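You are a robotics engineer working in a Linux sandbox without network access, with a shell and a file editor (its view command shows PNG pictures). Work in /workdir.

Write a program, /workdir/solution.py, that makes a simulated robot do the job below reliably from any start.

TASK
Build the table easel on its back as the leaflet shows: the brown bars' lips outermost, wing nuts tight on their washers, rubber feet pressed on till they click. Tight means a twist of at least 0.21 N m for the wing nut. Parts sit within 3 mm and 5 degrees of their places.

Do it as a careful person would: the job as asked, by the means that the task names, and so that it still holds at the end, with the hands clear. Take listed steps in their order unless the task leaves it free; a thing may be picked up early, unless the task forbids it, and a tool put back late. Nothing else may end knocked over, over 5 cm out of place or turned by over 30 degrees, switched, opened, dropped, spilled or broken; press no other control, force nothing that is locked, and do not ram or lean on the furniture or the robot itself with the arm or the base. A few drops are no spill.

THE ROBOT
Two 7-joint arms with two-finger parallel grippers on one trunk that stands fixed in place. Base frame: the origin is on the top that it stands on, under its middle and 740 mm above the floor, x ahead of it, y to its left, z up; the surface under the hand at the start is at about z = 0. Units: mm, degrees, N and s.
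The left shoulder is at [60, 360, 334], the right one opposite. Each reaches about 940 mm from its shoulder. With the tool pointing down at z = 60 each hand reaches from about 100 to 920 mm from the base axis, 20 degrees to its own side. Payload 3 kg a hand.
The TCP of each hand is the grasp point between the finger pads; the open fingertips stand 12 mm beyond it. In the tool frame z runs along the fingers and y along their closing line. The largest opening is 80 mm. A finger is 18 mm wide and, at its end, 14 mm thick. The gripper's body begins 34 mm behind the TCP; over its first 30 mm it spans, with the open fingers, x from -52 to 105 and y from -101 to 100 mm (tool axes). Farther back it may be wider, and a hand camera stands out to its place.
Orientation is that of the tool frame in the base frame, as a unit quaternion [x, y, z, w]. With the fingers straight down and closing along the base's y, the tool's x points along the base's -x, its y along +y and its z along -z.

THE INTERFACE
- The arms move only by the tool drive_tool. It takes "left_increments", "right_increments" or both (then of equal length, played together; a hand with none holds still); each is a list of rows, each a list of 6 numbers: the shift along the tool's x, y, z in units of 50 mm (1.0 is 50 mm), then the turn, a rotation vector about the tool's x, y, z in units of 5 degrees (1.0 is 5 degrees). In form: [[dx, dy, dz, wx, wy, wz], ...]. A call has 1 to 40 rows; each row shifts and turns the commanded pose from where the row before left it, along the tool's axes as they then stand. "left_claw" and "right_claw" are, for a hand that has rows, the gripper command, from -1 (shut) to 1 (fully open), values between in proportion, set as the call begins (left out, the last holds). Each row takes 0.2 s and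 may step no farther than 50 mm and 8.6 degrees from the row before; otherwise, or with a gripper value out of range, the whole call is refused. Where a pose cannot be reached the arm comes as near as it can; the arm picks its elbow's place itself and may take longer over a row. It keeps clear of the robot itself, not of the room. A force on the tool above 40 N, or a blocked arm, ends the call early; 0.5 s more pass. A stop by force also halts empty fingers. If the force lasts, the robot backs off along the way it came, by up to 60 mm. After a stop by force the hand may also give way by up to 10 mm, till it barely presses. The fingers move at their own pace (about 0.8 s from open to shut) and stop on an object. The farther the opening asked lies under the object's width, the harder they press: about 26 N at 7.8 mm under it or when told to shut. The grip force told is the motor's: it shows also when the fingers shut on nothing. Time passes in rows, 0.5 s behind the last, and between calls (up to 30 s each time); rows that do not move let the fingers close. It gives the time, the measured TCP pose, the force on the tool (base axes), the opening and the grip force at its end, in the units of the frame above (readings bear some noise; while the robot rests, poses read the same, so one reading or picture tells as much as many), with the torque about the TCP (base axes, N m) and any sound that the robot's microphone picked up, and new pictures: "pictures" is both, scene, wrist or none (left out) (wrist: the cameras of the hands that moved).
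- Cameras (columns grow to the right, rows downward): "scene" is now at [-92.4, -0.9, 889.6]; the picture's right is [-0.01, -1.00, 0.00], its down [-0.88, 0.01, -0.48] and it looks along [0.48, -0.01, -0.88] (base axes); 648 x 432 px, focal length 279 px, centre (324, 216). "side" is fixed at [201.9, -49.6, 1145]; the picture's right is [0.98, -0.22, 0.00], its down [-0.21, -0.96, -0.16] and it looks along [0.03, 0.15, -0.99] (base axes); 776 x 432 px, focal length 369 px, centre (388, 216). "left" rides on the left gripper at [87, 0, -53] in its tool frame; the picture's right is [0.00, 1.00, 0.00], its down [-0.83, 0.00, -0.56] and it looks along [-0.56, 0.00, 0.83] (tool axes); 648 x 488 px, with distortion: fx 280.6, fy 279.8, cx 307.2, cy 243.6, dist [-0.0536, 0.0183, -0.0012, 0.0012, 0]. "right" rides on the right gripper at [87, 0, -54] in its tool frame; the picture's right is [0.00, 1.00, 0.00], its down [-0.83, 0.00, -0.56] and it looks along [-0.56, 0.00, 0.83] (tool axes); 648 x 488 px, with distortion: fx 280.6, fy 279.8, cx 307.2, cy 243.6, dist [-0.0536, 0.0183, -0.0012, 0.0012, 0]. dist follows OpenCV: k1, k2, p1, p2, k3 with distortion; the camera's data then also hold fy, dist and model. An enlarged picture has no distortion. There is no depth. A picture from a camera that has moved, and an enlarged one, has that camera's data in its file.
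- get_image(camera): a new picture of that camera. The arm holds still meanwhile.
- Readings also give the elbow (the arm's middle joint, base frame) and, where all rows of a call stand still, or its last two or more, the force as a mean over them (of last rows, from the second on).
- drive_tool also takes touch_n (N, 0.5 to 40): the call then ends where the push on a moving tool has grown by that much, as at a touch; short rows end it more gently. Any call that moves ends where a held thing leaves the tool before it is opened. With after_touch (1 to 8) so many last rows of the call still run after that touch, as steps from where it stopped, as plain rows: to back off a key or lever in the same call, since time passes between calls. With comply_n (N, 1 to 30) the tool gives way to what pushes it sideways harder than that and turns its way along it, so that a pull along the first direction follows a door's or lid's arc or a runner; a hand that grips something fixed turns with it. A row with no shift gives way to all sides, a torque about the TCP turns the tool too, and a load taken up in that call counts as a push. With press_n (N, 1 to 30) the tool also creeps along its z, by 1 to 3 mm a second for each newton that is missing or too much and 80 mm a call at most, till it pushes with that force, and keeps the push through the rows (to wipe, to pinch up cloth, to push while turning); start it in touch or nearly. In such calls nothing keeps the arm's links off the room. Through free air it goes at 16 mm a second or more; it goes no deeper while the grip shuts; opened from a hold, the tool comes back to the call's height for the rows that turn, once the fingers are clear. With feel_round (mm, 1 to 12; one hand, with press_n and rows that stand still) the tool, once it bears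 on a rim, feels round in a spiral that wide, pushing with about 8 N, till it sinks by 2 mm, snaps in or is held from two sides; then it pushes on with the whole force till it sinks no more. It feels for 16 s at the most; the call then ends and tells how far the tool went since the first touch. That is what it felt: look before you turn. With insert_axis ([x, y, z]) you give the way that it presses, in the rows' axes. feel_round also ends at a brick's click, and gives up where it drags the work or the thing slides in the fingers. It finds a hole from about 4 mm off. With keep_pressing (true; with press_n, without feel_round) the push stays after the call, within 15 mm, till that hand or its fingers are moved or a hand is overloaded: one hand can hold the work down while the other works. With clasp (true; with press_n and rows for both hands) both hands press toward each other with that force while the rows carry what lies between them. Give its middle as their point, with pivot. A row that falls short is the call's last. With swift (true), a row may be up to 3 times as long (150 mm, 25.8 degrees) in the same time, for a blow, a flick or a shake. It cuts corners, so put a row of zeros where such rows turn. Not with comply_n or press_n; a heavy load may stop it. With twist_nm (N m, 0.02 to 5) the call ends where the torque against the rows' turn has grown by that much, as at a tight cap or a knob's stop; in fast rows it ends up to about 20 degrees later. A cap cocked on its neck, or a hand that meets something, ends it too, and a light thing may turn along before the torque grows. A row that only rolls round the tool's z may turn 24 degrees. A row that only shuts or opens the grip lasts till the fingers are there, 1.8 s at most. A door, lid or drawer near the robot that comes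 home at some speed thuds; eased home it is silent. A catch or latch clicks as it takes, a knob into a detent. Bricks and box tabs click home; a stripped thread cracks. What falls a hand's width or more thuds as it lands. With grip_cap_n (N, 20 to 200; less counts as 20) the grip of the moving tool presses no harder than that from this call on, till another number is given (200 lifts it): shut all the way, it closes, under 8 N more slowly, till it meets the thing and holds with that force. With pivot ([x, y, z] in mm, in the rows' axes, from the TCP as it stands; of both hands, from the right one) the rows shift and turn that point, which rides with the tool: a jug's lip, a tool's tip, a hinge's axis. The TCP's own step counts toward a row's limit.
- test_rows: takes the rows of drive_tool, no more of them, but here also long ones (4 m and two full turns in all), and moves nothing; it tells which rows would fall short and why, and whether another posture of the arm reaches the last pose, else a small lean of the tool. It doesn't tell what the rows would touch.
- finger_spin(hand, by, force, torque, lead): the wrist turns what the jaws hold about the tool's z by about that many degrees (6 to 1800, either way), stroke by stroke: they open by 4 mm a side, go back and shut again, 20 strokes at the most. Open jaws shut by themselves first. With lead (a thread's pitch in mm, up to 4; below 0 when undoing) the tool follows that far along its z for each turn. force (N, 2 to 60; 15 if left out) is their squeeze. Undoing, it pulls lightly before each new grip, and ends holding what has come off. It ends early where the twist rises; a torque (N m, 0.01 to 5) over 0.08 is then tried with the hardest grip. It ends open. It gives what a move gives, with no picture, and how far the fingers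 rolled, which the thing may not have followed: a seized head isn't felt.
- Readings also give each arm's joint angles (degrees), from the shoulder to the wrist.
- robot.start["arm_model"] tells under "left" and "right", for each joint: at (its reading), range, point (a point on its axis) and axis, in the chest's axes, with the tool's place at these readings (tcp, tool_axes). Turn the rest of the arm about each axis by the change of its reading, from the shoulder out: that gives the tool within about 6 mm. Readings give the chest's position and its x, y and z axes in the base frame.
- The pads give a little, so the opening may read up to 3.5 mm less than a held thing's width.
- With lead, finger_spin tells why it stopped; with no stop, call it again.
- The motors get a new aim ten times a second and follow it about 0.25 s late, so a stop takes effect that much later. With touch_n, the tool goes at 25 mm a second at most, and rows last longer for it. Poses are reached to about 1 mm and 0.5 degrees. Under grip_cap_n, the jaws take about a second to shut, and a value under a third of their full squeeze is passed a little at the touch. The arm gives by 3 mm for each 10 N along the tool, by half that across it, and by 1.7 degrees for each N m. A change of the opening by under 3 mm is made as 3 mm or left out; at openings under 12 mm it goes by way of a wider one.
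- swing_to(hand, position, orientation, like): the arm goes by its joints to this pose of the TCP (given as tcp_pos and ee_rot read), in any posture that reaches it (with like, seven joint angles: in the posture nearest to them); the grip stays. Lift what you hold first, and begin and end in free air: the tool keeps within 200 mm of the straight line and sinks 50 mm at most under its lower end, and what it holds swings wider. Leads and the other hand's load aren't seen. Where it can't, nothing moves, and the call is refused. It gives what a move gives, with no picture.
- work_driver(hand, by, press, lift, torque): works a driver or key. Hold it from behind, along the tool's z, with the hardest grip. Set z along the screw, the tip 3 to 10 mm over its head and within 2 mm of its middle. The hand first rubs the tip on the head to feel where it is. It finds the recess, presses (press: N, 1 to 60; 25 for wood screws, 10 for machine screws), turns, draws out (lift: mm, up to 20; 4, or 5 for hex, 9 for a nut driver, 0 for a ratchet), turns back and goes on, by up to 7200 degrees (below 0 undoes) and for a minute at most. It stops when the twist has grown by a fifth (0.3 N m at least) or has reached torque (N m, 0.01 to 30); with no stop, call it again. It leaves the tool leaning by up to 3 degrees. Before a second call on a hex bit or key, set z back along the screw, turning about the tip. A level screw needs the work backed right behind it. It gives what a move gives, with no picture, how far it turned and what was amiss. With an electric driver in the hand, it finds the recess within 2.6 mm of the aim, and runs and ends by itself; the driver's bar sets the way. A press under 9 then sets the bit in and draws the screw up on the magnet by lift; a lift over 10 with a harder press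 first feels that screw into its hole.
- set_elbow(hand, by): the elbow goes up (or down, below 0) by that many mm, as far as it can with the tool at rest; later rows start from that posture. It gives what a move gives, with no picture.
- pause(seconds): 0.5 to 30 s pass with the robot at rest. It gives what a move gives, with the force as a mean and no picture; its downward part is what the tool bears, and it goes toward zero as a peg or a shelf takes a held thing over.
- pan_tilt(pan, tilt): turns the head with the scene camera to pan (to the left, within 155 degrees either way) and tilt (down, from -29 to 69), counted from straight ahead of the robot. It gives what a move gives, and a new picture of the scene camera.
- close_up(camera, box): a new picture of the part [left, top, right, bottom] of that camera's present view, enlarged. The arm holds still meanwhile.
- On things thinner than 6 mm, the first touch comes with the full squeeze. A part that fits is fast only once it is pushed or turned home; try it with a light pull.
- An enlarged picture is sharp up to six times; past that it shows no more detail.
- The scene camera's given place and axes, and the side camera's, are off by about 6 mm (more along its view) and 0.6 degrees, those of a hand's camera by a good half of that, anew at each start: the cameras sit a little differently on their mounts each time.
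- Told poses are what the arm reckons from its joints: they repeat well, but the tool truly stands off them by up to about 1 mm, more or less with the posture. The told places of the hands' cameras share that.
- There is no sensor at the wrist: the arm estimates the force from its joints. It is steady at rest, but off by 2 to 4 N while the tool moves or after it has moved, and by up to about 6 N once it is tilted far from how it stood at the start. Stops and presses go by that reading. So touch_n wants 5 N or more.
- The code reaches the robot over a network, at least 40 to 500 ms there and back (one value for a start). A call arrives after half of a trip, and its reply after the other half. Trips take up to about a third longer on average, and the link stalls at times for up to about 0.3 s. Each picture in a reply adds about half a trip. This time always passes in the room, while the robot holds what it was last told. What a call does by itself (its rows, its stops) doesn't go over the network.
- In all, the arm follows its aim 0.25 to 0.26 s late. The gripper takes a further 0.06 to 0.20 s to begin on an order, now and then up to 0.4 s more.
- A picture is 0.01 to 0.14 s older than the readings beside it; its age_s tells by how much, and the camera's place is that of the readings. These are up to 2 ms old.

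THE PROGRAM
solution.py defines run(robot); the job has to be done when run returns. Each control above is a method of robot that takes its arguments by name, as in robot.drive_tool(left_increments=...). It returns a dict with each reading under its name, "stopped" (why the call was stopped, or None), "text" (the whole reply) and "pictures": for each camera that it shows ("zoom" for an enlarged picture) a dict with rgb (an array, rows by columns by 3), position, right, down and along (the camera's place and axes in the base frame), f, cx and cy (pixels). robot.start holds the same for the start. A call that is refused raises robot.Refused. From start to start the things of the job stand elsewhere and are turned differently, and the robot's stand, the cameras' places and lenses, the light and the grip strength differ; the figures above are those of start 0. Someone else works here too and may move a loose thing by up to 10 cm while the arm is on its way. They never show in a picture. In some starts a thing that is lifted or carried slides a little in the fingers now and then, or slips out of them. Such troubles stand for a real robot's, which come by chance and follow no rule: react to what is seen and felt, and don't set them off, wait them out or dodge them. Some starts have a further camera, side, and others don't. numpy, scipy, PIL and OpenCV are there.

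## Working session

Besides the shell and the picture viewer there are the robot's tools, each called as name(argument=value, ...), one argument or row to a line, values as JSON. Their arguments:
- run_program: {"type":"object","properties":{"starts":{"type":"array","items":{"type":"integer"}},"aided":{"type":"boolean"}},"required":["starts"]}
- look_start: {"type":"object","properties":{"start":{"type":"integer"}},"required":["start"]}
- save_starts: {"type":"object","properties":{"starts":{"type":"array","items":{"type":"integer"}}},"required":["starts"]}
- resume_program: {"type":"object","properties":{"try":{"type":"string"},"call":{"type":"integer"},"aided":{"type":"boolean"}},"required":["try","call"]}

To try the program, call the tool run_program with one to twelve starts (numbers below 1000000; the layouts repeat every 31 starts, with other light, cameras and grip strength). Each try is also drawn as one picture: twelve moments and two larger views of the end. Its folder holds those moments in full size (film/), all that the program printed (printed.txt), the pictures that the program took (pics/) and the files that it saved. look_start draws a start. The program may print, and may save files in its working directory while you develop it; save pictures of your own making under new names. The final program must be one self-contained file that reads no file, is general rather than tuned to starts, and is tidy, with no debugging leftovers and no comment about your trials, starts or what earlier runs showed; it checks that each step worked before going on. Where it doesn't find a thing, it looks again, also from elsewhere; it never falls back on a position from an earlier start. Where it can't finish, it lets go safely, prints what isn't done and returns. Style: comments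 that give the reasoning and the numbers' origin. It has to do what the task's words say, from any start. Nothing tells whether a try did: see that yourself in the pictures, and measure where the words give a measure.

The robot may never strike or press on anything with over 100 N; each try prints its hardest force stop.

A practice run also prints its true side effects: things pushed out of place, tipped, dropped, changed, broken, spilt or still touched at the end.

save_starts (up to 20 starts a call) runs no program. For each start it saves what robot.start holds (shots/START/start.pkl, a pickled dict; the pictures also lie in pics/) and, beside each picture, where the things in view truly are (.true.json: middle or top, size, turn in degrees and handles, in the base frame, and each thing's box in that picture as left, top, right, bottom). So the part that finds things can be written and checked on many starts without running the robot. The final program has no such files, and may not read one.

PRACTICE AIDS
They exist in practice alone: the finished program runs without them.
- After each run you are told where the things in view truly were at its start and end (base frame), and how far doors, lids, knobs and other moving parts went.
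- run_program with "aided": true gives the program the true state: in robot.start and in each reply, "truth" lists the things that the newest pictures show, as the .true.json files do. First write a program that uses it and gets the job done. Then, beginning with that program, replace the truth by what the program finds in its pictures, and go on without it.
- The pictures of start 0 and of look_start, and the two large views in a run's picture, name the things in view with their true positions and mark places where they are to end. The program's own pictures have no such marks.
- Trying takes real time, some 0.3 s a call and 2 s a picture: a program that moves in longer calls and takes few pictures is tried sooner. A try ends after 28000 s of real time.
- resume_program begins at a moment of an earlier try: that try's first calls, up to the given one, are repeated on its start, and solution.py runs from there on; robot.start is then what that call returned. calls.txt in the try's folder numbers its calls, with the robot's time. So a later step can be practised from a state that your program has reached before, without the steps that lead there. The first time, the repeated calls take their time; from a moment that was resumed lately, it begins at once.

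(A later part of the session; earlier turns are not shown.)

run_program(
  starts=[155,156,159,160,161,162,163,164,167,169,176,178],
)

```text
start 155: the program ran to its end; ended at 61 s after 43 calls; force stops 0; side effects: none; picture: runs/032_start155/film.png
truly, at the start (base frame, mm): easel back frame middle [207.0, 146.0, 25.0], turned -34.0 degrees; easel leg middle [370.0, 345.0, 6.0], turned -11.0 degrees; easel leg middle [354.0, 415.0, 6.0], turned 3.0 degrees; easel mast middle [413.0, 478.0, 6.0], turned -170.0 degrees; canvas ledge middle [419.0, -198.0, 16.0], turned -93.0 degrees; top clamp bar middle [482.0, -211.0, 12.0], turned -108.0 degrees; easel washer middle [242.0, -142.0, 18.0], turned 90.0 degrees; easel washer middle [242.0, -194.0, 18.0], turned 90.0 degrees; easel washer middle [242.0, -246.0, 18.0], turned 90.0 degrees; easel washer middle [242.0, -298.0, 18.0], turned 90.0 degrees; wing nut middle [379.0, -18.0, 9.0], turned -94.0 degrees; wing nut middle [512.0, -343.0, 9.0], turned -103.0 degrees; wing nut middle [450.0, -319.0, 9.0], turned -179.0 degrees; wing nut middle [207.0, -368.0, 9.0], turned 138.0 degrees; rubber foot middle [102.0, -181.0, 10.0], turned 97.0 degrees; rubber foot middle [187.0, -60.0, 10.0], turned 169.0 degrees
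truly, at the end (base frame, mm): easel back frame middle [207.0, 146.0, 25.0], turned -34.0 degrees; easel leg middle [370.0, 345.0, 6.0], turned -11.0 degrees; easel leg middle [354.0, 415.0, 6.0], turned 3.0 degrees; easel mast middle [413.0, 478.0, 6.0], turned -170.0 degrees; canvas ledge middle [419.0, -198.0, 16.0], turned -93.0 degrees; top clamp bar middle [482.0, -211.0, 12.0], turned -108.0 degrees; easel washer middle [242.0, -142.0, 18.0], turned 90.0 degrees; easel washer middle [242.0, -194.0, 18.0], turned 90.0 degrees; easel washer middle [242.0, -246.0, 18.0], turned 90.0 degrees; easel washer middle [242.0, -298.0, 18.0], turned 90.0 degrees; wing nut middle [379.0, -18.0, 9.0], turned -94.0 degrees; wing nut middle [512.0, -343.0, 9.0], turned -103.0 degrees; wing nut middle [450.0, -319.0, 9.0], turned -179.0 degrees; wing nut middle [207.0, -368.0, 9.0], turned 138.0 degrees; rubber foot middle [102.0, -181.0, 10.0], turned 97.0 degrees; rubber foot middle [187.0, -60.0, 10.0], turned 169.0 degrees

start 156: the program ran to its end; ended at 77 s after 48 calls; force stops 0; side effects: none; picture: runs/032_start156/film.png
truly, at the start (base frame, mm): easel back frame middle [240.0, -249.0, 25.0], turned -110.0 degrees; easel leg middle [327.0, 16.0, 6.0], turned 5.0 degrees; easel leg middle [237.0, 64.0, 6.0], turned 6.0 degrees; easel mast middle [279.0, -47.0, 6.0], turned 174.0 degrees; canvas ledge middle [207.0, -436.0, 16.0], turned -3.0 degrees; top clamp bar middle [422.0, -568.0, 12.0], turned 111.0 degrees; easel washer middle [242.0, -492.0, 18.0], turned 90.0 degrees; easel washer middle [242.0, -544.0, 18.0], turned 90.0 degrees; easel washer middle [242.0, -596.0, 18.0], turned 90.0 degrees; easel washer middle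 [242.0, -648.0, 18.0], turned 90.0 degrees; wing nut middle [445.0, -691.0, 9.0], turned 86.0 degrees; wing nut middle [138.0, -643.0, 9.0], turned 47.0 degrees; wing nut middle [392.0, -353.0, 9.0], turned 121.0 degrees; wing nut middle [535.0, -539.0, 9.0], turned -16.0 degrees; rubber foot middle [412.0, -410.0, 10.0], turned -157.0 degrees; rubber foot middle [192.0, -735.0, 10.0], turned 50.0 degrees
truly, at the end (base frame, mm): easel back frame middle [240.0, -249.0, 25.0], turned -110.0 degrees; easel leg middle [327.0, 16.0, 6.0], turned 5.0 degrees; easel leg middle [237.0, 64.0, 6.0], turned 6.0 degrees; easel mast middle [279.0, -47.0, 6.0], turned 174.0 degrees; canvas ledge middle [207.0, -436.0, 16.0], turned -3.0 degrees; top clamp bar middle [422.0, -568.0, 12.0], turned 111.0 degrees; easel washer middle [242.0, -492.0, 18.0], turned 90.0 degrees; easel washer middle [242.0, -544.0, 18.0], turned 90.0 degrees; easel washer middle [242.0, -596.0, 18.0], turned 90.0 degrees; easel washer middle [242.0, -648.0, 18.0], turned 90.0 degrees; wing nut middle [445.0, -691.0, 9.0], turned 86.0 degrees; wing nut middle [138.0, -643.0, 9.0], turned 47.0 degrees; wing nut middle [392.0, -353.0, 9.0], turned 121.0 degrees; wing nut middle [535.0, -539.0, 9.0], turned -16.0 degrees; rubber foot middle [412.0, -410.0, 10.0], turned -157.0 degrees; rubber foot middle [192.0, -735.0, 10.0], turned 50.0 degrees

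start 159: the program ran to its end; ended at 58 s after 50 calls; force stops 0; side effects: none; picture: runs/032_start159/film.png
truly, at the start (base frame, mm): easel back frame middle [298.0, -310.0, 25.0], turned 0.0 degrees; easel leg middle [350.0, -83.0, 6.0], turned -2.0 degrees; easel leg middle [398.0, -14.0, 6.0], turned -3.0 degrees; easel mast middle [251.0, -154.0, 6.0], turned 4.0 degrees; canvas ledge middle [343.0, -626.0, 16.0], turned -90.0 degrees; top clamp bar middle [453.0, -753.0, 12.0], turned 109.0 degrees; easel washer middle [158.0, -599.0, 18.0], turned 101.0 degrees; easel washer middle [168.0, -650.0, 18.0], turned 101.0 degrees; easel washer middle [178.0, -701.0, 18.0], turned 101.0 degrees; easel washer middle [188.0, -752.0, 18.0], turned 101.0 degrees; wing nut middle [311.0, -814.0, 9.0], turned -45.0 degrees; wing nut middle [142.0, -868.0, 9.0], turned 89.0 degrees; wing nut middle [516.0, -632.0, 9.0], turned 76.0 degrees; wing nut middle [285.0, -451.0, 9.0], turned 117.0 degrees; rubber foot middle [355.0, -442.0, 10.0], turned 3.0 degrees; rubber foot middle [252.0, -692.0, 19.0], turned -80.0 degrees
truly, at the end (base frame, mm): easel back frame middle [298.0, -310.0, 25.0], turned 0.0 degrees; easel leg middle [350.0, -83.0, 6.0], turned -2.0 degrees; easel leg middle [398.0, -14.0, 6.0], turned -3.0 degrees; easel mast middle [251.0, -154.0, 6.0], turned 4.0 degrees; canvas ledge middle [343.0, -626.0, 16.0], turned -90.0 degrees; top clamp bar middle [453.0, -753.0, 12.0], turned 109.0 degrees; easel washer middle [158.0, -599.0, 18.0], turned 101.0 degrees; easel washer middle [168.0, -650.0, 18.0], turned 101.0 degrees; easel washer middle [178.0, -701.0, 18.0], turned 101.0 degrees; easel washer middle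 [188.0, -752.0, 18.0], turned 101.0 degrees; wing nut middle [311.0, -814.0, 9.0], turned -45.0 degrees; wing nut middle [142.0, -868.0, 9.0], turned 89.0 degrees; wing nut middle [516.0, -632.0, 9.0], turned 76.0 degrees; wing nut middle [285.0, -451.0, 9.0], turned 117.0 degrees; rubber foot middle [355.0, -442.0, 10.0], turned 3.0 degrees; rubber foot middle [252.0, -692.0, 19.0], turned -80.0 degrees

start 160: the program ran to its end; ended at 70 s after 44 calls; force stops 0; side effects: none; picture: runs/032_start160/film.png
truly, at the start (base frame, mm): easel back frame middle [255.0, 61.0, 25.0], turned -93.0 degrees; easel leg middle [269.0, 224.0, 6.0], turned -11.0 degrees; easel leg middle [308.0, 405.0, 6.0], turned 20.0 degrees; easel mast middle [341.0, 513.0, 6.0], turned 178.0 degrees; canvas ledge middle [534.0, -322.0, 16.0], turned -82.0 degrees; top clamp bar middle [185.0, -425.0, 12.0], turned -23.0 degrees; easel washer middle [264.0, -134.0, 18.0], turned 92.0 degrees; easel washer middle [265.0, -186.0, 18.0], turned 92.0 degrees; easel washer middle [267.0, -238.0, 18.0], turned 92.0 degrees; easel washer middle [268.0, -290.0, 18.0], turned 92.0 degrees; wing nut middle [422.0, -108.0, 9.0], turned 137.0 degrees; wing nut middle [103.0, -185.0, 9.0], turned 70.0 degrees; wing nut middle [455.0, -311.0, 9.0], turned 18.0 degrees; wing nut middle [47.0, -73.0, 9.0], turned -53.0 degrees; rubber foot middle [363.0, -91.0, 8.0], turned -171.0 degrees; rubber foot middle [371.0, -153.0, 19.0], turned 23.0 degrees
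truly, at the end (base frame, mm): easel back frame middle [255.0, 61.0, 25.0], turned -93.0 degrees; easel leg middle [269.0, 224.0, 6.0], turned -11.0 degrees; easel leg middle [308.0, 405.0, 6.0], turned 20.0 degrees; easel mast middle [341.0, 513.0, 6.0], turned 178.0 degrees; canvas ledge middle [534.0, -322.0, 16.0], turned -82.0 degrees; top clamp bar middle [185.0, -425.0, 12.0], turned -23.0 degrees; easel washer middle [264.0, -134.0, 18.0], turned 92.0 degrees; easel washer middle [265.0, -186.0, 18.0], turned 92.0 degrees; easel washer middle [267.0, -238.0, 18.0], turned 92.0 degrees; easel washer middle [268.0, -290.0, 18.0], turned 92.0 degrees; wing nut middle [422.0, -108.0, 9.0], turned 137.0 degrees; wing nut middle [103.0, -185.0, 9.0], turned 70.0 degrees; wing nut middle [455.0, -311.0, 9.0], turned 18.0 degrees; wing nut middle [47.0, -73.0, 9.0], turned -53.0 degrees; rubber foot middle [363.0, -91.0, 8.0], turned -171.0 degrees; rubber foot middle [371.0, -153.0, 19.0], turned 23.0 degrees

start 161: the program ran to its end; ended at 47 s after 42 calls; force stops 0; side effects: none; picture: runs/032_start161/film.png
truly, at the start (base frame, mm): easel back frame middle [212.0, 180.0, 25.0], turned -21.0 degrees; easel leg middle [319.0, 406.0, 6.0], turned 7.0 degrees; easel leg middle [343.0, 468.0, 6.0], turned -2.0 degrees; easel mast middle [253.0, 553.0, 6.0], turned -8.0 degrees; canvas ledge middle [368.0, -256.0, 16.0], turned 90.0 degrees; top clamp bar middle [96.0, -175.0, 12.0], turned -51.0 degrees; easel washer middle [192.0, -144.0, 18.0], turned 90.0 degrees; easel washer middle [192.0, -196.0, 18.0], turned 90.0 degrees; easel washer middle [192.0, -248.0, 18.0], turned 90.0 degrees; wing nut middle [308.0, 16.0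, 9.0], turned -18.0 degrees; wing nut middle [300.0, -72.0, 18.0], turned 74.0 degrees; wing nut middle [262.0, -367.0, 9.0], turned 10.0 degrees; wing nut middle [244.0, -187.0, 18.0], turned -146.0 degrees; rubber foot middle [366.0, 1.0, 10.0], turned 86.0 degrees; rubber foot middle [280.0, -290.0, 10.0], turned 104.0 degrees; easel leaflet middle [509.0, 123.0, 133.0], turned -90.0 degrees
truly, at the end (base frame, mm): easel back frame middle [212.0, 180.0, 25.0], turned -21.0 degrees; easel leg middle [319.0, 406.0, 6.0], turned 7.0 degrees; easel leg middle [343.0, 468.0, 6.0], turned -2.0 degrees; easel mast middle [253.0, 553.0, 6.0], turned -8.0 degrees; canvas ledge middle [368.0, -256.0, 16.0], turned 90.0 degrees; top clamp bar middle [96.0, -175.0, 12.0], turned -51.0 degrees; easel washer middle [192.0, -92.0, 18.0], turned 90.0 degrees; easel washer middle [192.0, -144.0, 18.0], turned 90.0 degrees; easel washer middle [192.0, -196.0, 18.0], turned 90.0 degrees; easel washer middle [192.0, -248.0, 18.0], turned 90.0 degrees; wing nut middle [308.0, 16.0, 9.0], turned -18.0 degrees; wing nut middle [300.0, -72.0, 18.0], turned 74.0 degrees; wing nut middle [262.0, -367.0, 9.0], turned 10.0 degrees; wing nut middle [244.0, -187.0, 18.0], turned -146.0 degrees; rubber foot middle [366.0, 1.0, 10.0], turned 86.0 degrees; rubber foot middle [280.0, -290.0, 10.0], turned 104.0 degrees
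truly, parts that move: light switch rocker turns from -7 (shut) to 7 (open) degrees: 7 at the start, 7 to 7 on the way, 7 at the end

start 162: the program ran to its end; ended at 55 s after 42 calls; force stops 0; side effects: none; picture: runs/032_start162/film.png
truly, at the start (base frame, mm): easel back frame middle [295.0, 179.0, 25.0], turned -18.0 degrees; easel leg middle [292.0, 369.0, 6.0], turned -18.0 degrees; easel leg middle [337.0, 466.0, 6.0], turned 7.0 degrees; easel mast middle [226.0, 525.0, 6.0], turned -177.0 degrees; canvas ledge middle [420.0, -82.0, 16.0], turned -88.0 degrees; top clamp bar middle [437.0, -304.0, 12.0], turned -64.0 degrees; easel washer middle [242.0, -92.0, 18.0], turned 90.0 degrees; easel washer middle [242.0, -144.0, 18.0], turned 90.0 degrees; easel washer middle [242.0, -196.0, 18.0], turned 90.0 degrees; easel washer middle [242.0, -248.0, 18.0], turned 90.0 degrees; wing nut middle [378.0, -183.0, 5.0], turned -110.0 degrees; wing nut middle [113.0, -90.0, 9.0], turned -161.0 degrees; wing nut middle [166.0, -204.0, 9.0], turned -27.0 degrees; wing nut middle [105.0, 16.0, 9.0], turned -21.0 degrees; rubber foot middle [197.0, 18.0, 10.0], turned -98.0 degrees; rubber foot middle [485.0, -102.0, 10.0], turned 144.0 degrees
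truly, at the end (base frame, mm): easel back frame middle [295.0, 179.0, 25.0], turned -18.0 degrees; easel leg middle [292.0, 369.0, 6.0], turned -18.0 degrees; easel leg middle [337.0, 466.0, 6.0], turned 7.0 degrees; easel mast middle [226.0, 525.0, 6.0], turned -177.0 degrees; canvas ledge middle [420.0, -82.0, 16.0], turned -88.0 degrees; top clamp bar middle [437.0, -304.0, 12.0], turned -64.0 degrees; easel washer middle [242.0, -92.0, 18.0], turned 90.0 degrees; easel washer middle [242.0, -144.0, 18.0], turned 90.0 degrees; easel washer middle [242.0, -196.0, 18.0], turned 90.0 degrees; easel washer middle [242.0, -248.0, 18.0], turned 90.0 degrees; wing nut middle [378.0, -183.0, 5.0], turned -110.0 degrees; wing nut middle [113.0, -90.0, 9.0], turned -161.0 degrees; wing nut middle [166.0, -204.0, 9.0], turned -27.0 degrees; wing nut middle [105.0, 16.0, 9.0], turned -21.0 degrees; rubber foot middle [197.0, 18.0, 10.0], turned -98.0 degrees; rubber foot middle [485.0, -102.0, 10.0], turned 144.0 degrees

start 163: the program ran to its end; ended at 66 s after 45 calls; force stops 0; side effects: none; picture: runs/032_start163/film.png
truly, at the start (base frame, mm): easel back frame middle [222.0, 148.0, 25.0], turned 58.0 degrees; easel leg middle [400.0, 371.0, 6.0], turned 4.0 degrees; easel leg middle [386.0, 423.0, 6.0], turned 0.0 degrees; easel mast middle [428.0, 505.0, 6.0], turned 163.0 degrees; canvas ledge middle [416.0, -204.0, 16.0], turned -88.0 degrees; top clamp bar middle [476.0, -240.0, 12.0], turned -98.0 degrees; easel washer middle [226.0, -203.0, 18.0], turned 101.0 degrees; easel washer middle [236.0, -254.0, 18.0], turned 101.0 degrees; easel washer middle [246.0, -305.0, 18.0], turned 101.0 degrees; easel washer middle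 [256.0, -356.0, 18.0], turned 101.0 degrees; wing nut middle [356.0, -112.0, 9.0], turned 73.0 degrees; wing nut middle [446.0, -380.0, 9.0], turned 84.0 degrees; wing nut middle [295.0, -380.0, 11.0], turned 118.0 degrees; wing nut middle [231.0, -91.0, 9.0], turned 66.0 degrees; rubber foot middle [664.0, -189.0, 10.0], turned 43.0 degrees; rubber foot middle [531.0, -170.0, 10.0], turned 47.0 degrees
truly, at the end (base frame, mm): easel back frame middle [222.0, 148.0, 25.0], turned 58.0 degrees; easel leg middle [400.0, 371.0, 6.0], turned 4.0 degrees; easel leg middle [386.0, 423.0, 6.0], turned 0.0 degrees; easel mast middle [428.0, 505.0, 6.0], turned 163.0 degrees; canvas ledge middle [416.0, -204.0, 16.0], turned -88.0 degrees; top clamp bar middle [476.0, -240.0, 12.0], turned -98.0 degrees; easel washer middle [226.0, -203.0, 18.0], turned 101.0 degrees; easel washer middle [236.0, -254.0, 18.0], turned 101.0 degrees; easel washer middle [246.0, -305.0, 18.0], turned 101.0 degrees; easel washer middle [256.0, -356.0, 18.0], turned 101.0 degrees; wing nut middle [356.0, -112.0, 9.0], turned 73.0 degrees; wing nut middle [446.0, -380.0, 9.0], turned 84.0 degrees; wing nut middle [295.0, -380.0, 11.0], turned 118.0 degrees; wing nut middle [231.0, -91.0, 9.0], turned 66.0 degrees; rubber foot middle [664.0, -189.0, 10.0], turned 43.0 degrees; rubber foot middle [531.0, -170.0, 10.0], turned 47.0 degrees

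start 164: the program ran to its end; ended at 72 s after 63 calls; force stops 0; side effects: none; picture: runs/032_start164/film.png
truly, at the start (base frame, mm): easel back frame middle [224.0, 160.0, 25.0], turned 33.0 degrees; easel leg middle [410.0, 412.0, 6.0], turned 5.0 degrees; easel leg middle [377.0, 471.0, 6.0], turned 6.0 degrees; easel mast middle [383.0, 563.0, 6.0], turned -12.0 degrees; canvas ledge middle [393.0, -177.0, 16.0], turned -89.0 degrees; top clamp bar middle [511.0, -240.0, 12.0], turned -69.0 degrees; easel washer middle [241.0, -135.0, 18.0], turned 87.0 degrees; easel washer middle [239.0, -187.0, 18.0], turned 87.0 degrees; easel washer middle [237.0, -239.0, 18.0], turned 87.0 degrees; easel washer middle [234.0, -291.0, 18.0], turned 87.0 degrees; wing nut middle [340.0, -146.0, 18.0], turned -111.0 degrees; wing nut middle [155.0, -81.0, 9.0], turned 55.0 degrees; wing nut middle [110.0, -149.0, 9.0], turned 123.0 degrees; wing nut middle [289.0, -47.0, 9.0], turned -73.0 degrees; rubber foot middle [448.0, -248.0, 10.0], turned 68.0 degrees; rubber foot middle [157.0, -168.0, 10.0], turned 177.0 degrees
truly, at the end (base frame, mm): easel back frame middle [224.0, 160.0, 25.0], turned 33.0 degrees; easel leg middle [410.0, 412.0, 6.0], turned 5.0 degrees; easel leg middle [377.0, 471.0, 6.0], turned 6.0 degrees; easel mast middle [383.0, 563.0, 6.0], turned -12.0 degrees; canvas ledge middle [393.0, -177.0, 16.0], turned -89.0 degrees; top clamp bar middle [511.0, -240.0, 12.0], turned -69.0 degrees; easel washer middle [241.0, -135.0, 18.0], turned 87.0 degrees; easel washer middle [239.0, -187.0, 18.0], turned 87.0 degrees; easel washer middle [237.0, -239.0, 18.0], turned 87.0 degrees; easel washer middle [234.0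, -291.0, 18.0], turned 87.0 degrees; wing nut middle [340.0, -146.0, 18.0], turned -111.0 degrees; wing nut middle [155.0, -81.0, 9.0], turned 55.0 degrees; wing nut middle [110.0, -149.0, 9.0], turned 123.0 degrees; wing nut middle [289.0, -47.0, 9.0], turned -73.0 degrees; rubber foot middle [448.0, -248.0, 10.0], turned 68.0 degrees; rubber foot middle [157.0, -168.0, 10.0], turned 177.0 degrees

start 167: the program ran to its end; ended at 84 s after 58 calls; force stops 0; side effects: none; picture: runs/032_start167/film.png
truly, at the start (base frame, mm): easel back frame middle [256.0, 44.0, 25.0], turned 177.0 degrees; easel leg middle [226.0, 232.0, 6.0], turned 24.0 degrees; easel leg middle [271.0, 339.0, 6.0], turned 1.0 degrees; easel mast middle [336.0, 449.0, 6.0], turned 20.0 degrees; canvas ledge middle [408.0, -254.0, 16.0], turned -101.0 degrees; top clamp bar middle [618.0, -295.0, 12.0], turned -16.0 degrees; easel washer middle [217.0, -142.0, 18.0], turned 96.0 degrees; easel washer middle [223.0, -194.0, 18.0], turned 96.0 degrees; easel washer middle [229.0, -246.0, 18.0], turned 96.0 degrees; easel washer middle [234.0, -297.0, 18.0], turned 96.0 degrees; wing nut middle [309.0, -233.0, 18.0], turned 153.0 degrees; wing nut middle [260.0, -98.0, 9.0], turned 28.0 degrees; wing nut middle [138.0, -86.0, 9.0], turned 132.0 degrees; wing nut middle [286.0, -430.0, 9.0], turned 98.0 degrees; rubber foot middle [517.0, -309.0, 10.0], turned -129.0 degrees; rubber foot middle [415.0, -20.0, 10.0], turned 34.0 degrees
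truly, at the end (base frame, mm): easel back frame middle [256.0, 44.0, 25.0], turned 177.0 degrees; easel leg middle [226.0, 232.0, 6.0], turned 24.0 degrees; easel leg middle [271.0, 339.0, 6.0], turned 1.0 degrees; easel mast middle [336.0, 449.0, 6.0], turned 20.0 degrees; canvas ledge middle [408.0, -254.0, 16.0], turned -101.0 degrees; top clamp bar middle [618.0, -295.0, 12.0], turned -16.0 degrees; easel washer middle [217.0, -142.0, 18.0], turned 96.0 degrees; easel washer middle [223.0, -194.0, 18.0], turned 96.0 degrees; easel washer middle [229.0, -246.0, 18.0], turned 96.0 degrees; easel washer middle [234.0, -297.0, 18.0], turned 96.0 degrees; wing nut middle [309.0, -233.0, 18.0], turned 153.0 degrees; wing nut middle [260.0, -98.0, 9.0], turned 28.0 degrees; wing nut middle [138.0, -86.0, 9.0], turned 132.0 degrees; wing nut middle [286.0, -430.0, 9.0], turned 98.0 degrees; rubber foot middle [517.0, -309.0, 10.0], turned -129.0 degrees; rubber foot middle [415.0, -20.0, 10.0], turned 34.0 degrees

start 169: the program ran to its end; ended at 48 s after 48 calls; force stops 0; side effects: none; picture: runs/032_start169/film.png
truly, at the start (base frame, mm): easel back frame middle [221.0, 85.0, 25.0], turned 81.0 degrees; easel leg middle [468.0, 315.0, 6.0], turned -1.0 degrees; easel leg middle [354.0, 365.0, 6.0], turned 3.0 degrees; easel mast middle [291.0, 423.0, 6.0], turned -10.0 degrees; canvas ledge middle [51.0, -182.0, 16.0], turned -88.0 degrees; top clamp bar middle [543.0, -269.0, 12.0], turned 9.0 degrees; easel washer middle [267.0, -199.0, 18.0], turned 97.0 degrees; easel washer middle [274.0, -251.0, 18.0], turned 97.0 degrees; easel washer middle [280.0, -302.0, 18.0], turned 97.0 degrees; easel washer middle [287.0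, -354.0, 18.0], turned 97.0 degrees; wing nut middle [401.0, -353.0, 18.0], turned 21.0 degrees; wing nut middle [412.0, -266.0, 5.0], turned 82.0 degrees; wing nut middle [443.0, -223.0, 9.0], turned 94.0 degrees; wing nut middle [322.0, -78.0, 9.0], turned -167.0 degrees; rubber foot middle [317.0, -125.0, 10.0], turned -57.0 degrees; rubber foot middle [184.0, -155.0, 10.0], turned 25.0 degrees
truly, at the end (base frame, mm): easel back frame middle [221.0, 85.0, 25.0], turned 81.0 degrees; easel leg middle [468.0, 315.0, 6.0], turned -1.0 degrees; easel leg middle [354.0, 365.0, 6.0], turned 3.0 degrees; easel mast middle [291.0, 423.0, 6.0], turned -10.0 degrees; canvas ledge middle [51.0, -182.0, 16.0], turned -88.0 degrees; top clamp bar middle [543.0, -269.0, 12.0], turned 9.0 degrees; easel washer middle [267.0, -199.0, 18.0], turned 97.0 degrees; easel washer middle [274.0, -251.0, 18.0], turned 97.0 degrees; easel washer middle [280.0, -302.0, 18.0], turned 97.0 degrees; easel washer middle [287.0, -354.0, 18.0], turned 97.0 degrees; wing nut middle [401.0, -353.0, 18.0], turned 21.0 degrees; wing nut middle [412.0, -266.0, 5.0], turned 82.0 degrees; wing nut middle [443.0, -223.0, 9.0], turned 94.0 degrees; wing nut middle [322.0, -78.0, 9.0], turned -167.0 degrees; rubber foot middle [317.0, -125.0, 10.0], turned -57.0 degrees; rubber foot middle [184.0, -155.0, 10.0], turned 25.0 degrees

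start 176: the program ran to its end; ended at 51 s after 49 calls; force stops 0; side effects: none; picture: runs/032_start176/film.png
truly, at the start (base frame, mm): easel back frame middle [265.0, -162.0, 25.0], turned -5.0 degrees; easel leg middle [338.0, 17.0, 6.0], turned 0.0 degrees; easel leg middle [344.0, 82.0, 6.0], turned -1.0 degrees; easel mast middle [360.0, 157.0, 6.0], turned -170.0 degrees; canvas ledge middle [73.0, -518.0, 16.0], turned 108.0 degrees; top clamp bar middle [426.0, -736.0, 12.0], turned -9.0 degrees; easel washer middle [264.0, -500.0, 18.0], turned 93.0 degrees; easel washer middle [267.0, -552.0, 18.0], turned 93.0 degrees; easel washer middle [270.0, -604.0, 18.0], turned 93.0 degrees; easel washer middle [272.0, -656.0, 18.0], turned 93.0 degrees; wing nut middle [405.0, -211.0, 9.0], turned -2.0 degrees; wing nut middle [518.0, -516.0, 9.0], turned -125.0 degrees; wing nut middle [366.0, -380.0, 9.0], turned 142.0 degrees; wing nut middle [246.0, -291.0, 9.0], turned 24.0 degrees; rubber foot middle [360.0, -295.0, 10.0], turned 18.0 degrees; rubber foot middle [382.0, -656.0, 19.0], turned -146.0 degrees
truly, at the end (base frame, mm): easel back frame middle [265.0, -162.0, 25.0], turned -5.0 degrees; easel leg middle [338.0, 17.0, 6.0], turned 0.0 degrees; easel leg middle [344.0, 82.0, 6.0], turned -1.0 degrees; easel mast middle [360.0, 157.0, 6.0], turned -170.0 degrees; canvas ledge middle [73.0, -518.0, 16.0], turned 108.0 degrees; top clamp bar middle [426.0, -736.0, 12.0], turned -9.0 degrees; easel washer middle [264.0, -500.0, 18.0], turned 93.0 degrees; easel washer middle [267.0, -552.0, 18.0], turned 93.0 degrees; easel washer middle [270.0, -604.0, 18.0], turned 93.0 degrees; easel washer middle [272.0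, -656.0, 18.0], turned 93.0 degrees; wing nut middle [405.0, -211.0, 9.0], turned -2.0 degrees; wing nut middle [518.0, -516.0, 9.0], turned -125.0 degrees; wing nut middle [366.0, -380.0, 9.0], turned 142.0 degrees; wing nut middle [246.0, -291.0, 9.0], turned 24.0 degrees; rubber foot middle [360.0, -295.0, 10.0], turned 18.0 degrees; rubber foot middle [382.0, -656.0, 19.0], turned -146.0 degrees

start 178: the program ran to its end; ended at 49 s after 48 calls; force stops 0; side effects: none; picture: runs/032_start178/film.png
truly, at the start (base frame, mm): easel back frame middle [261.0, 152.0, 25.0], turned 179.0 degrees; easel leg middle [295.0, 303.0, 6.0], turned -3.0 degrees; easel leg middle [416.0, 359.0, 6.0], turned 5.0 degrees; easel mast middle [416.0, 432.0, 6.0], turned -7.0 degrees; canvas ledge middle [292.0, -42.0, 16.0], turned 9.0 degrees; top clamp bar middle [605.0, -236.0, 12.0], turned 80.0 degrees; easel washer middle [250.0, -187.0, 18.0], turned 110.0 degrees; easel washer middle [268.0, -236.0, 18.0], turned 110.0 degrees; easel washer middle [286.0, -284.0, 18.0], turned 110.0 degrees; easel washer middle [304.0, -333.0, 18.0], turned 110.0 degrees; wing nut middle [411.0, 33.0, 9.0], turned 95.0 degrees; wing nut middle [394.0, -445.0, 9.0], turned -87.0 degrees; wing nut middle [113.0, -144.0, 9.0], turned -133.0 degrees; wing nut middle [380.0, -206.0, 18.0], turned -133.0 degrees; rubber foot middle [490.0, -412.0, 10.0], turned 165.0 degrees; rubber foot middle [357.0, -145.0, 19.0], turned -14.0 degrees
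truly, at the end (base frame, mm): easel back frame middle [261.0, 152.0, 25.0], turned 179.0 degrees; easel leg middle [295.0, 303.0, 6.0], turned -3.0 degrees; easel leg middle [416.0, 359.0, 6.0], turned 5.0 degrees; easel mast middle [416.0, 432.0, 6.0], turned -7.0 degrees; canvas ledge middle [292.0, -42.0, 16.0], turned 9.0 degrees; top clamp bar middle [605.0, -236.0, 12.0], turned 80.0 degrees; easel washer middle [250.0, -187.0, 18.0], turned 110.0 degrees; easel washer middle [268.0, -236.0, 18.0], turned 110.0 degrees; easel washer middle [286.0, -284.0, 18.0], turned 110.0 degrees; easel washer middle [304.0, -333.0, 18.0], turned 110.0 degrees; wing nut middle [411.0, 33.0, 9.0], turned 95.0 degrees; wing nut middle [394.0, -445.0, 9.0], turned -87.0 degrees; wing nut middle [113.0, -144.0, 9.0], turned -133.0 degrees; wing nut middle [380.0, -206.0, 18.0], turned -133.0 degrees; rubber foot middle [490.0, -412.0, 10.0], turned 165.0 degrees; rubber foot middle [357.0, -145.0, 19.0], turned -14.0 degrees
```

run_program(
  starts=[179,180,181,182,183,184,185],
)

```text
start 179: the program ran to its end; ended at 57 s after 47 calls; force stops 0; side effects: none; picture: runs/033_start179/film.png
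truly, at the start (base frame, mm): easel back frame middle [338.0, 194.0, 25.0], turned -167.0 degrees; easel leg middle [285.0, 363.0, 6.0], turned 7.0 degrees; easel leg middle [328.0, 447.0, 6.0], turned 1.0 degrees; easel mast middle [254.0, 539.0, 6.0], turned 165.0 degrees; canvas ledge middle [214.0, 0.0, 16.0], turned -160.0 degrees; top clamp bar middle [507.0, -223.0, 12.0], turned -101.0 degrees; easel washer middle [242.0, -92.0, 18.0], turned 90.0 degrees; easel washer middle [242.0, -144.0, 18.0], turned 90.0 degrees; easel washer middle [242.0, -196.0, 18.0], turned 90.0 degrees; easel washer middle [242.0, -248.0, 18.0], turned 90.0 degrees; wing nut middle [412.0, -109.0, 9.0], turned 4.0 degrees; wing nut middle [340.0, -18.0, 9.0], turned 118.0 degrees; wing nut middle [278.0, -253.0, 18.0], turned 75.0 degrees; wing nut middle [177.0, -268.0, 9.0], turned 171.0 degrees; rubber foot middle [404.0, -267.0, 10.0], turned 11.0 degrees; rubber foot middle [147.0, -120.0, 10.0], turned 13.0 degrees
truly, at the end (base frame, mm): easel back frame middle [338.0, 194.0, 25.0], turned -167.0 degrees; easel leg middle [285.0, 363.0, 6.0], turned 7.0 degrees; easel leg middle [328.0, 447.0, 6.0], turned 1.0 degrees; easel mast middle [254.0, 539.0, 6.0], turned 165.0 degrees; canvas ledge middle [214.0, 0.0, 16.0], turned -160.0 degrees; top clamp bar middle [507.0, -223.0, 12.0], turned -101.0 degrees; easel washer middle [242.0, -92.0, 18.0], turned 90.0 degrees; easel washer middle [242.0, -144.0, 18.0], turned 90.0 degrees; easel washer middle [242.0, -196.0, 18.0], turned 90.0 degrees; easel washer middle [242.0, -248.0, 18.0], turned 90.0 degrees; wing nut middle [412.0, -109.0, 9.0], turned 4.0 degrees; wing nut middle [340.0, -18.0, 9.0], turned 118.0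 degrees; wing nut middle [278.0, -253.0, 18.0], turned 75.0 degrees; wing nut middle [177.0, -268.0, 9.0], turned 171.0 degrees; rubber foot middle [404.0, -267.0, 10.0], turned 11.0 degrees; rubber foot middle [147.0, -120.0, 10.0], turned 13.0 degrees

start 180: the program ran to its end; ended at 73 s after 49 calls; force stops 0; side effects: none; picture: runs/033_start180/film.png
truly, at the start (base frame, mm): easel back frame middle [265.0, 35.0, 25.0], turned -178.0 degrees; easel leg middle [247.0, 202.0, 6.0], turned 7.0 degrees; easel leg middle [469.0, 297.0, 6.0], turned 19.0 degrees; easel mast middle [490.0, 475.0, 6.0], turned 174.0 degrees; canvas ledge middle [519.0, -327.0, 16.0], turned -43.0 degrees; top clamp bar middle [220.0, -452.0, 12.0], turned -78.0 degrees; easel washer middle [240.0, -185.0, 18.0], turned 91.0 degrees; easel washer middle [241.0, -237.0, 18.0], turned 91.0 degrees; easel washer middle [242.0, -289.0, 18.0], turned 91.0 degrees; easel washer middle [243.0, -341.0, 18.0], turned 91.0 degrees; wing nut middle [334.0, -107.0, 9.0], turned 99.0 degrees; wing nut middle [537.0, -223.0, 9.0], turned 77.0 degrees; wing nut middle [344.0, -355.0, 18.0], turned 96.0 degrees; wing nut middle [115.0, 1.0, 9.0], turned 141.0 degrees; rubber foot middle [408.0, -326.0, 10.0], turned 45.0 degrees; rubber foot middle [355.0, -256.0, 19.0], turned 47.0 degrees
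truly, at the end (base frame, mm): easel back frame middle [265.0, 35.0, 25.0], turned -178.0 degrees; easel leg middle [247.0, 202.0, 6.0], turned 7.0 degrees; easel leg middle [469.0, 297.0, 6.0], turned 19.0 degrees; easel mast middle [490.0, 475.0, 6.0], turned 174.0 degrees; canvas ledge middle [519.0, -327.0, 16.0], turned -43.0 degrees; top clamp bar middle [220.0, -452.0, 12.0], turned -78.0 degrees; easel washer middle [240.0, -185.0, 18.0], turned 91.0 degrees; easel washer middle [241.0, -237.0, 18.0], turned 91.0 degrees; easel washer middle [242.0, -289.0, 18.0], turned 91.0 degrees; easel washer middle [243.0, -341.0, 18.0], turned 91.0 degrees; wing nut middle [334.0, -107.0, 9.0], turned 99.0 degrees; wing nut middle [537.0, -223.0, 9.0], turned 77.0 degrees; wing nut middle [344.0, -355.0, 18.0], turned 96.0 degrees; wing nut middle [115.0, 1.0, 9.0], turned 141.0 degrees; rubber foot middle [408.0, -326.0, 10.0], turned 45.0 degrees; rubber foot middle [355.0, -256.0, 19.0], turned 47.0 degrees

start 181: the program ran to its end; ended at 64 s after 49 calls; force stops 0; side effects: none; picture: runs/033_start181/film.png
truly, at the start (base frame, mm): easel back frame middle [213.0, -183.0, 25.0], turned 75.0 degrees; easel leg middle [416.0, -15.0, 6.0], turned 13.0 degrees; easel leg middle [303.0, 56.0, 6.0], turned 5.0 degrees; easel mast middle [482.0, 136.0, 6.0], turned 14.0 degrees; canvas ledge middle [397.0, -600.0, 16.0], turned 95.0 degrees; top clamp bar middle [488.0, -585.0, 12.0], turned -103.0 degrees; easel washer middle [231.0, -529.0, 18.0], turned 93.0 degrees; easel washer middle [233.0, -580.0, 18.0], turned 93.0 degrees; easel washer middle [236.0, -632.0, 18.0], turned 93.0 degrees; easel washer middle [238.0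, -684.0, 18.0], turned 93.0 degrees; wing nut middle [314.0, -340.0, 9.0], turned -61.0 degrees; wing nut middle [141.0, -543.0, 9.0], turned 155.0 degrees; wing nut middle [574.0, -625.0, 9.0], turned -31.0 degrees; wing nut middle [349.0, -585.0, 18.0], turned 84.0 degrees; rubber foot middle [82.0, -627.0, 10.0], turned -23.0 degrees; rubber foot middle [372.0, -379.0, 10.0], turned 150.0 degrees
truly, at the end (base frame, mm): easel back frame middle [213.0, -183.0, 25.0], turned 75.0 degrees; easel leg middle [416.0, -15.0, 6.0], turned 13.0 degrees; easel leg middle [303.0, 56.0, 6.0], turned 5.0 degrees; easel mast middle [482.0, 136.0, 6.0], turned 14.0 degrees; canvas ledge middle [397.0, -600.0, 16.0], turned 95.0 degrees; top clamp bar middle [488.0, -585.0, 12.0], turned -103.0 degrees; easel washer middle [231.0, -529.0, 18.0], turned 93.0 degrees; easel washer middle [233.0, -580.0, 18.0], turned 93.0 degrees; easel washer middle [236.0, -632.0, 18.0], turned 93.0 degrees; easel washer middle [238.0, -684.0, 18.0], turned 93.0 degrees; wing nut middle [314.0, -340.0, 9.0], turned -61.0 degrees; wing nut middle [141.0, -543.0, 9.0], turned 155.0 degrees; wing nut middle [574.0, -625.0, 9.0], turned -31.0 degrees; wing nut middle [349.0, -585.0, 18.0], turned 84.0 degrees; rubber foot middle [82.0, -627.0, 10.0], turned -23.0 degrees; rubber foot middle [372.0, -379.0, 10.0], turned 150.0 degrees

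start 182: the program ran to its end; ended at 64 s after 53 calls; force stops 0; side effects: none; picture: runs/033_start182/film.png
truly, at the start (base frame, mm): easel back frame middle [221.0, 92.0, 25.0], turned -143.0 degrees; easel leg middle [469.0, 285.0, 6.0], turned 9.0 degrees; easel leg middle [282.0, 349.0, 6.0], turned -5.0 degrees; easel mast middle [389.0, 490.0, 6.0], turned -3.0 degrees; canvas ledge middle [478.0, -289.0, 16.0], turned 172.0 degrees; top clamp bar middle [123.0, -152.0, 12.0], turned -98.0 degrees; easel washer middle [242.0, -192.0, 18.0], turned 90.0 degrees; easel washer middle [242.0, -244.0, 18.0], turned 90.0 degrees; easel washer middle [242.0, -296.0, 18.0], turned 90.0 degrees; easel washer middle [242.0, -348.0, 18.0], turned 90.0 degrees; wing nut middle [349.0, -275.0, 18.0], turned 124.0 degrees; wing nut middle [232.0, -131.0, 9.0], turned -62.0 degrees; wing nut middle [422.0, -401.0, 9.0], turned 40.0 degrees; wing nut middle [334.0, -94.0, 9.0], turned -119.0 degrees; rubber foot middle [479.0, -372.0, 10.0], turned -176.0 degrees; rubber foot middle [289.0, -84.0, 10.0], turned -68.0 degrees
truly, at the end (base frame, mm): easel back frame middle [221.0, 92.0, 25.0], turned -143.0 degrees; easel leg middle [469.0, 285.0, 6.0], turned 9.0 degrees; easel leg middle [282.0, 349.0, 6.0], turned -5.0 degrees; easel mast middle [389.0, 490.0, 6.0], turned -3.0 degrees; canvas ledge middle [478.0, -289.0, 16.0], turned 172.0 degrees; top clamp bar middle [123.0, -152.0, 12.0], turned -98.0 degrees; easel washer middle [242.0, -192.0, 18.0], turned 90.0 degrees; easel washer middle [242.0, -244.0, 18.0], turned 90.0 degrees; easel washer middle [242.0, -296.0, 18.0], turned 90.0 degrees; easel washer middle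 [242.0, -348.0, 18.0], turned 90.0 degrees; wing nut middle [349.0, -275.0, 18.0], turned 124.0 degrees; wing nut middle [232.0, -131.0, 9.0], turned -62.0 degrees; wing nut middle [422.0, -401.0, 9.0], turned 40.0 degrees; wing nut middle [334.0, -94.0, 9.0], turned -119.0 degrees; rubber foot middle [479.0, -372.0, 10.0], turned -176.0 degrees; rubber foot middle [289.0, -84.0, 10.0], turned -68.0 degrees

start 183: the program ran to its end; ended at 49 s after 45 calls; force stops 0; side effects: none; picture: runs/033_start183/film.png
truly, at the start (base frame, mm): easel back frame middle [230.0, 108.0, 25.0], turned 79.0 degrees; easel leg middle [311.0, 303.0, 6.0], turned -1.0 degrees; easel leg middle [349.0, 354.0, 6.0], turned -1.0 degrees; easel mast middle [335.0, 474.0, 6.0], turned 165.0 degrees; canvas ledge middle [451.0, -265.0, 16.0], turned -82.0 degrees; top clamp bar middle [411.0, 9.0, 12.0], turned -80.0 degrees; easel washer middle [242.0, -192.0, 18.0], turned 90.0 degrees; easel washer middle [242.0, -244.0, 18.0], turned 90.0 degrees; easel washer middle [242.0, -296.0, 18.0], turned 90.0 degrees; easel washer middle [242.0, -348.0, 18.0], turned 90.0 degrees; wing nut middle [110.0, -218.0, 9.0], turned 107.0 degrees; wing nut middle [131.0, -141.0, 9.0], turned 138.0 degrees; wing nut middle [370.0, -179.0, 11.0], turned -19.0 degrees; wing nut middle [451.0, -403.0, 9.0], turned 80.0 degrees; rubber foot middle [272.0, -128.0, 10.0], turned 121.0 degrees; rubber foot middle [376.0, -229.0, 8.0], turned 97.0 degrees
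truly, at the end (base frame, mm): easel back frame middle [230.0, 108.0, 25.0], turned 79.0 degrees; easel leg middle [311.0, 303.0, 6.0], turned -1.0 degrees; easel leg middle [349.0, 354.0, 6.0], turned -1.0 degrees; easel mast middle [335.0, 474.0, 6.0], turned 165.0 degrees; canvas ledge middle [451.0, -265.0, 16.0], turned -82.0 degrees; top clamp bar middle [411.0, 9.0, 12.0], turned -80.0 degrees; easel washer middle [242.0, -192.0, 18.0], turned 90.0 degrees; easel washer middle [242.0, -244.0, 18.0], turned 90.0 degrees; easel washer middle [242.0, -296.0, 18.0], turned 90.0 degrees; easel washer middle [242.0, -348.0, 18.0], turned 90.0 degrees; wing nut middle [110.0, -218.0, 9.0], turned 107.0 degrees; wing nut middle [131.0, -141.0, 9.0], turned 138.0 degrees; wing nut middle [370.0, -179.0, 11.0], turned -19.0 degrees; wing nut middle [451.0, -403.0, 9.0], turned 80.0 degrees; rubber foot middle [272.0, -128.0, 10.0], turned 121.0 degrees; rubber foot middle [376.0, -229.0, 8.0], turned 97.0 degrees

start 184: the program ran to its end; ended at 85 s after 55 calls; force stops 0; side effects: none; picture: runs/033_start184/film.png
truly, at the start (base frame, mm): easel back frame middle [262.0, -355.0, 25.0], turned 8.0 degrees; easel leg middle [396.0, -178.0, 6.0], turned 2.0 degrees; easel leg middle [348.0, -135.0, 6.0], turned 5.0 degrees; easel mast middle [242.0, -55.0, 6.0], turned 164.0 degrees; canvas ledge middle [501.0, -759.0, 16.0], turned 174.0 degrees; top clamp bar middle [349.0, -594.0, 12.0], turned 82.0 degrees; easel washer middle [242.0, -692.0, 18.0], turned 90.0 degrees; easel washer middle [242.0, -744.0, 18.0], turned 90.0 degrees; easel washer middle [242.0, -796.0, 18.0], turned 90.0 degrees; easel washer middle [242.0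, -848.0, 18.0], turned 90.0 degrees; wing nut middle [324.0, -676.0, 18.0], turned -165.0 degrees; wing nut middle [286.0, -580.0, 9.0], turned -178.0 degrees; wing nut middle [410.0, -419.0, 9.0], turned 115.0 degrees; wing nut middle [409.0, -596.0, 9.0], turned 95.0 degrees; rubber foot middle [150.0, -519.0, 10.0], turned 5.0 degrees; rubber foot middle [256.0, -933.0, 10.0], turned 160.0 degrees
truly, at the end (base frame, mm): easel back frame middle [262.0, -355.0, 25.0], turned 8.0 degrees; easel leg middle [396.0, -178.0, 6.0], turned 2.0 degrees; easel leg middle [348.0, -135.0, 6.0], turned 5.0 degrees; easel mast middle [242.0, -55.0, 6.0], turned 164.0 degrees; canvas ledge middle [501.0, -759.0, 16.0], turned 174.0 degrees; top clamp bar middle [349.0, -594.0, 12.0], turned 82.0 degrees; easel washer middle [242.0, -692.0, 18.0], turned 90.0 degrees; easel washer middle [242.0, -744.0, 18.0], turned 90.0 degrees; easel washer middle [242.0, -796.0, 18.0], turned 90.0 degrees; easel washer middle [242.0, -848.0, 18.0], turned 90.0 degrees; wing nut middle [324.0, -676.0, 18.0], turned -165.0 degrees; wing nut middle [286.0, -580.0, 9.0], turned -178.0 degrees; wing nut middle [410.0, -419.0, 9.0], turned 115.0 degrees; wing nut middle [409.0, -596.0, 9.0], turned 95.0 degrees; rubber foot middle [150.0, -519.0, 10.0], turned 5.0 degrees; rubber foot middle [256.0, -933.0, 10.0], turned 160.0 degrees

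start 185: the program ran to its end; ended at 53 s after 44 calls; force stops 0; side effects: none; picture: runs/033_start185/film.png
truly, at the start (base frame, mm): easel back frame middle [295.0, 127.0, 25.0], turned -124.0 degrees; easel leg middle [396.0, 315.0, 6.0], turned 7.0 degrees; easel leg middle [319.0, 400.0, 6.0], turned 13.0 degrees; easel mast middle [306.0, 475.0, 6.0], turned 6.0 degrees; canvas ledge middle [425.0, -236.0, 16.0], turned -92.0 degrees; top clamp bar middle [514.0, -260.0, 12.0], turned 179.0 degrees; easel washer middle [250.0, -197.0, 18.0], turned 88.0 degrees; easel washer middle [248.0, -249.0, 18.0], turned 88.0 degrees; easel washer middle [246.0, -301.0, 18.0], turned 88.0 degrees; easel washer middle [243.0, -353.0, 18.0], turned 88.0 degrees; wing nut middle [374.0, -65.0, 9.0], turned -143.0 degrees; wing nut middle [425.0, -65.0, 9.0], turned 84.0 degrees; wing nut middle [333.0, -107.0, 9.0], turned 91.0 degrees; wing nut middle [154.0, -243.0, 9.0], turned 144.0 degrees; rubber foot middle [199.0, -445.0, 10.0], turned -93.0 degrees; rubber foot middle [315.0, -441.0, 10.0], turned -93.0 degrees
truly, at the end (base frame, mm): easel back frame middle [295.0, 127.0, 25.0], turned -124.0 degrees; easel leg middle [396.0, 315.0, 6.0], turned 7.0 degrees; easel leg middle [319.0, 400.0, 6.0], turned 13.0 degrees; easel mast middle [306.0, 475.0, 6.0], turned 6.0 degrees; canvas ledge middle [425.0, -236.0, 16.0], turned -92.0 degrees; top clamp bar middle [514.0, -260.0, 12.0], turned 179.0 degrees; easel washer middle [250.0, -197.0, 18.0], turned 88.0 degrees; easel washer middle [248.0, -249.0, 18.0], turned 88.0 degrees; easel washer middle [246.0, -301.0, 18.0], turned 88.0 degrees; easel washer middle [243.0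, -353.0, 18.0], turned 88.0 degrees; wing nut middle [374.0, -65.0, 9.0], turned -143.0 degrees; wing nut middle [425.0, -65.0, 9.0], turned 84.0 degrees; wing nut middle [333.0, -107.0, 9.0], turned 91.0 degrees; wing nut middle [154.0, -243.0, 9.0], turned 144.0 degrees; rubber foot middle [199.0, -445.0, 10.0], turned -93.0 degrees; rubber foot middle [315.0, -441.0, 10.0], turned -93.0 degrees
```

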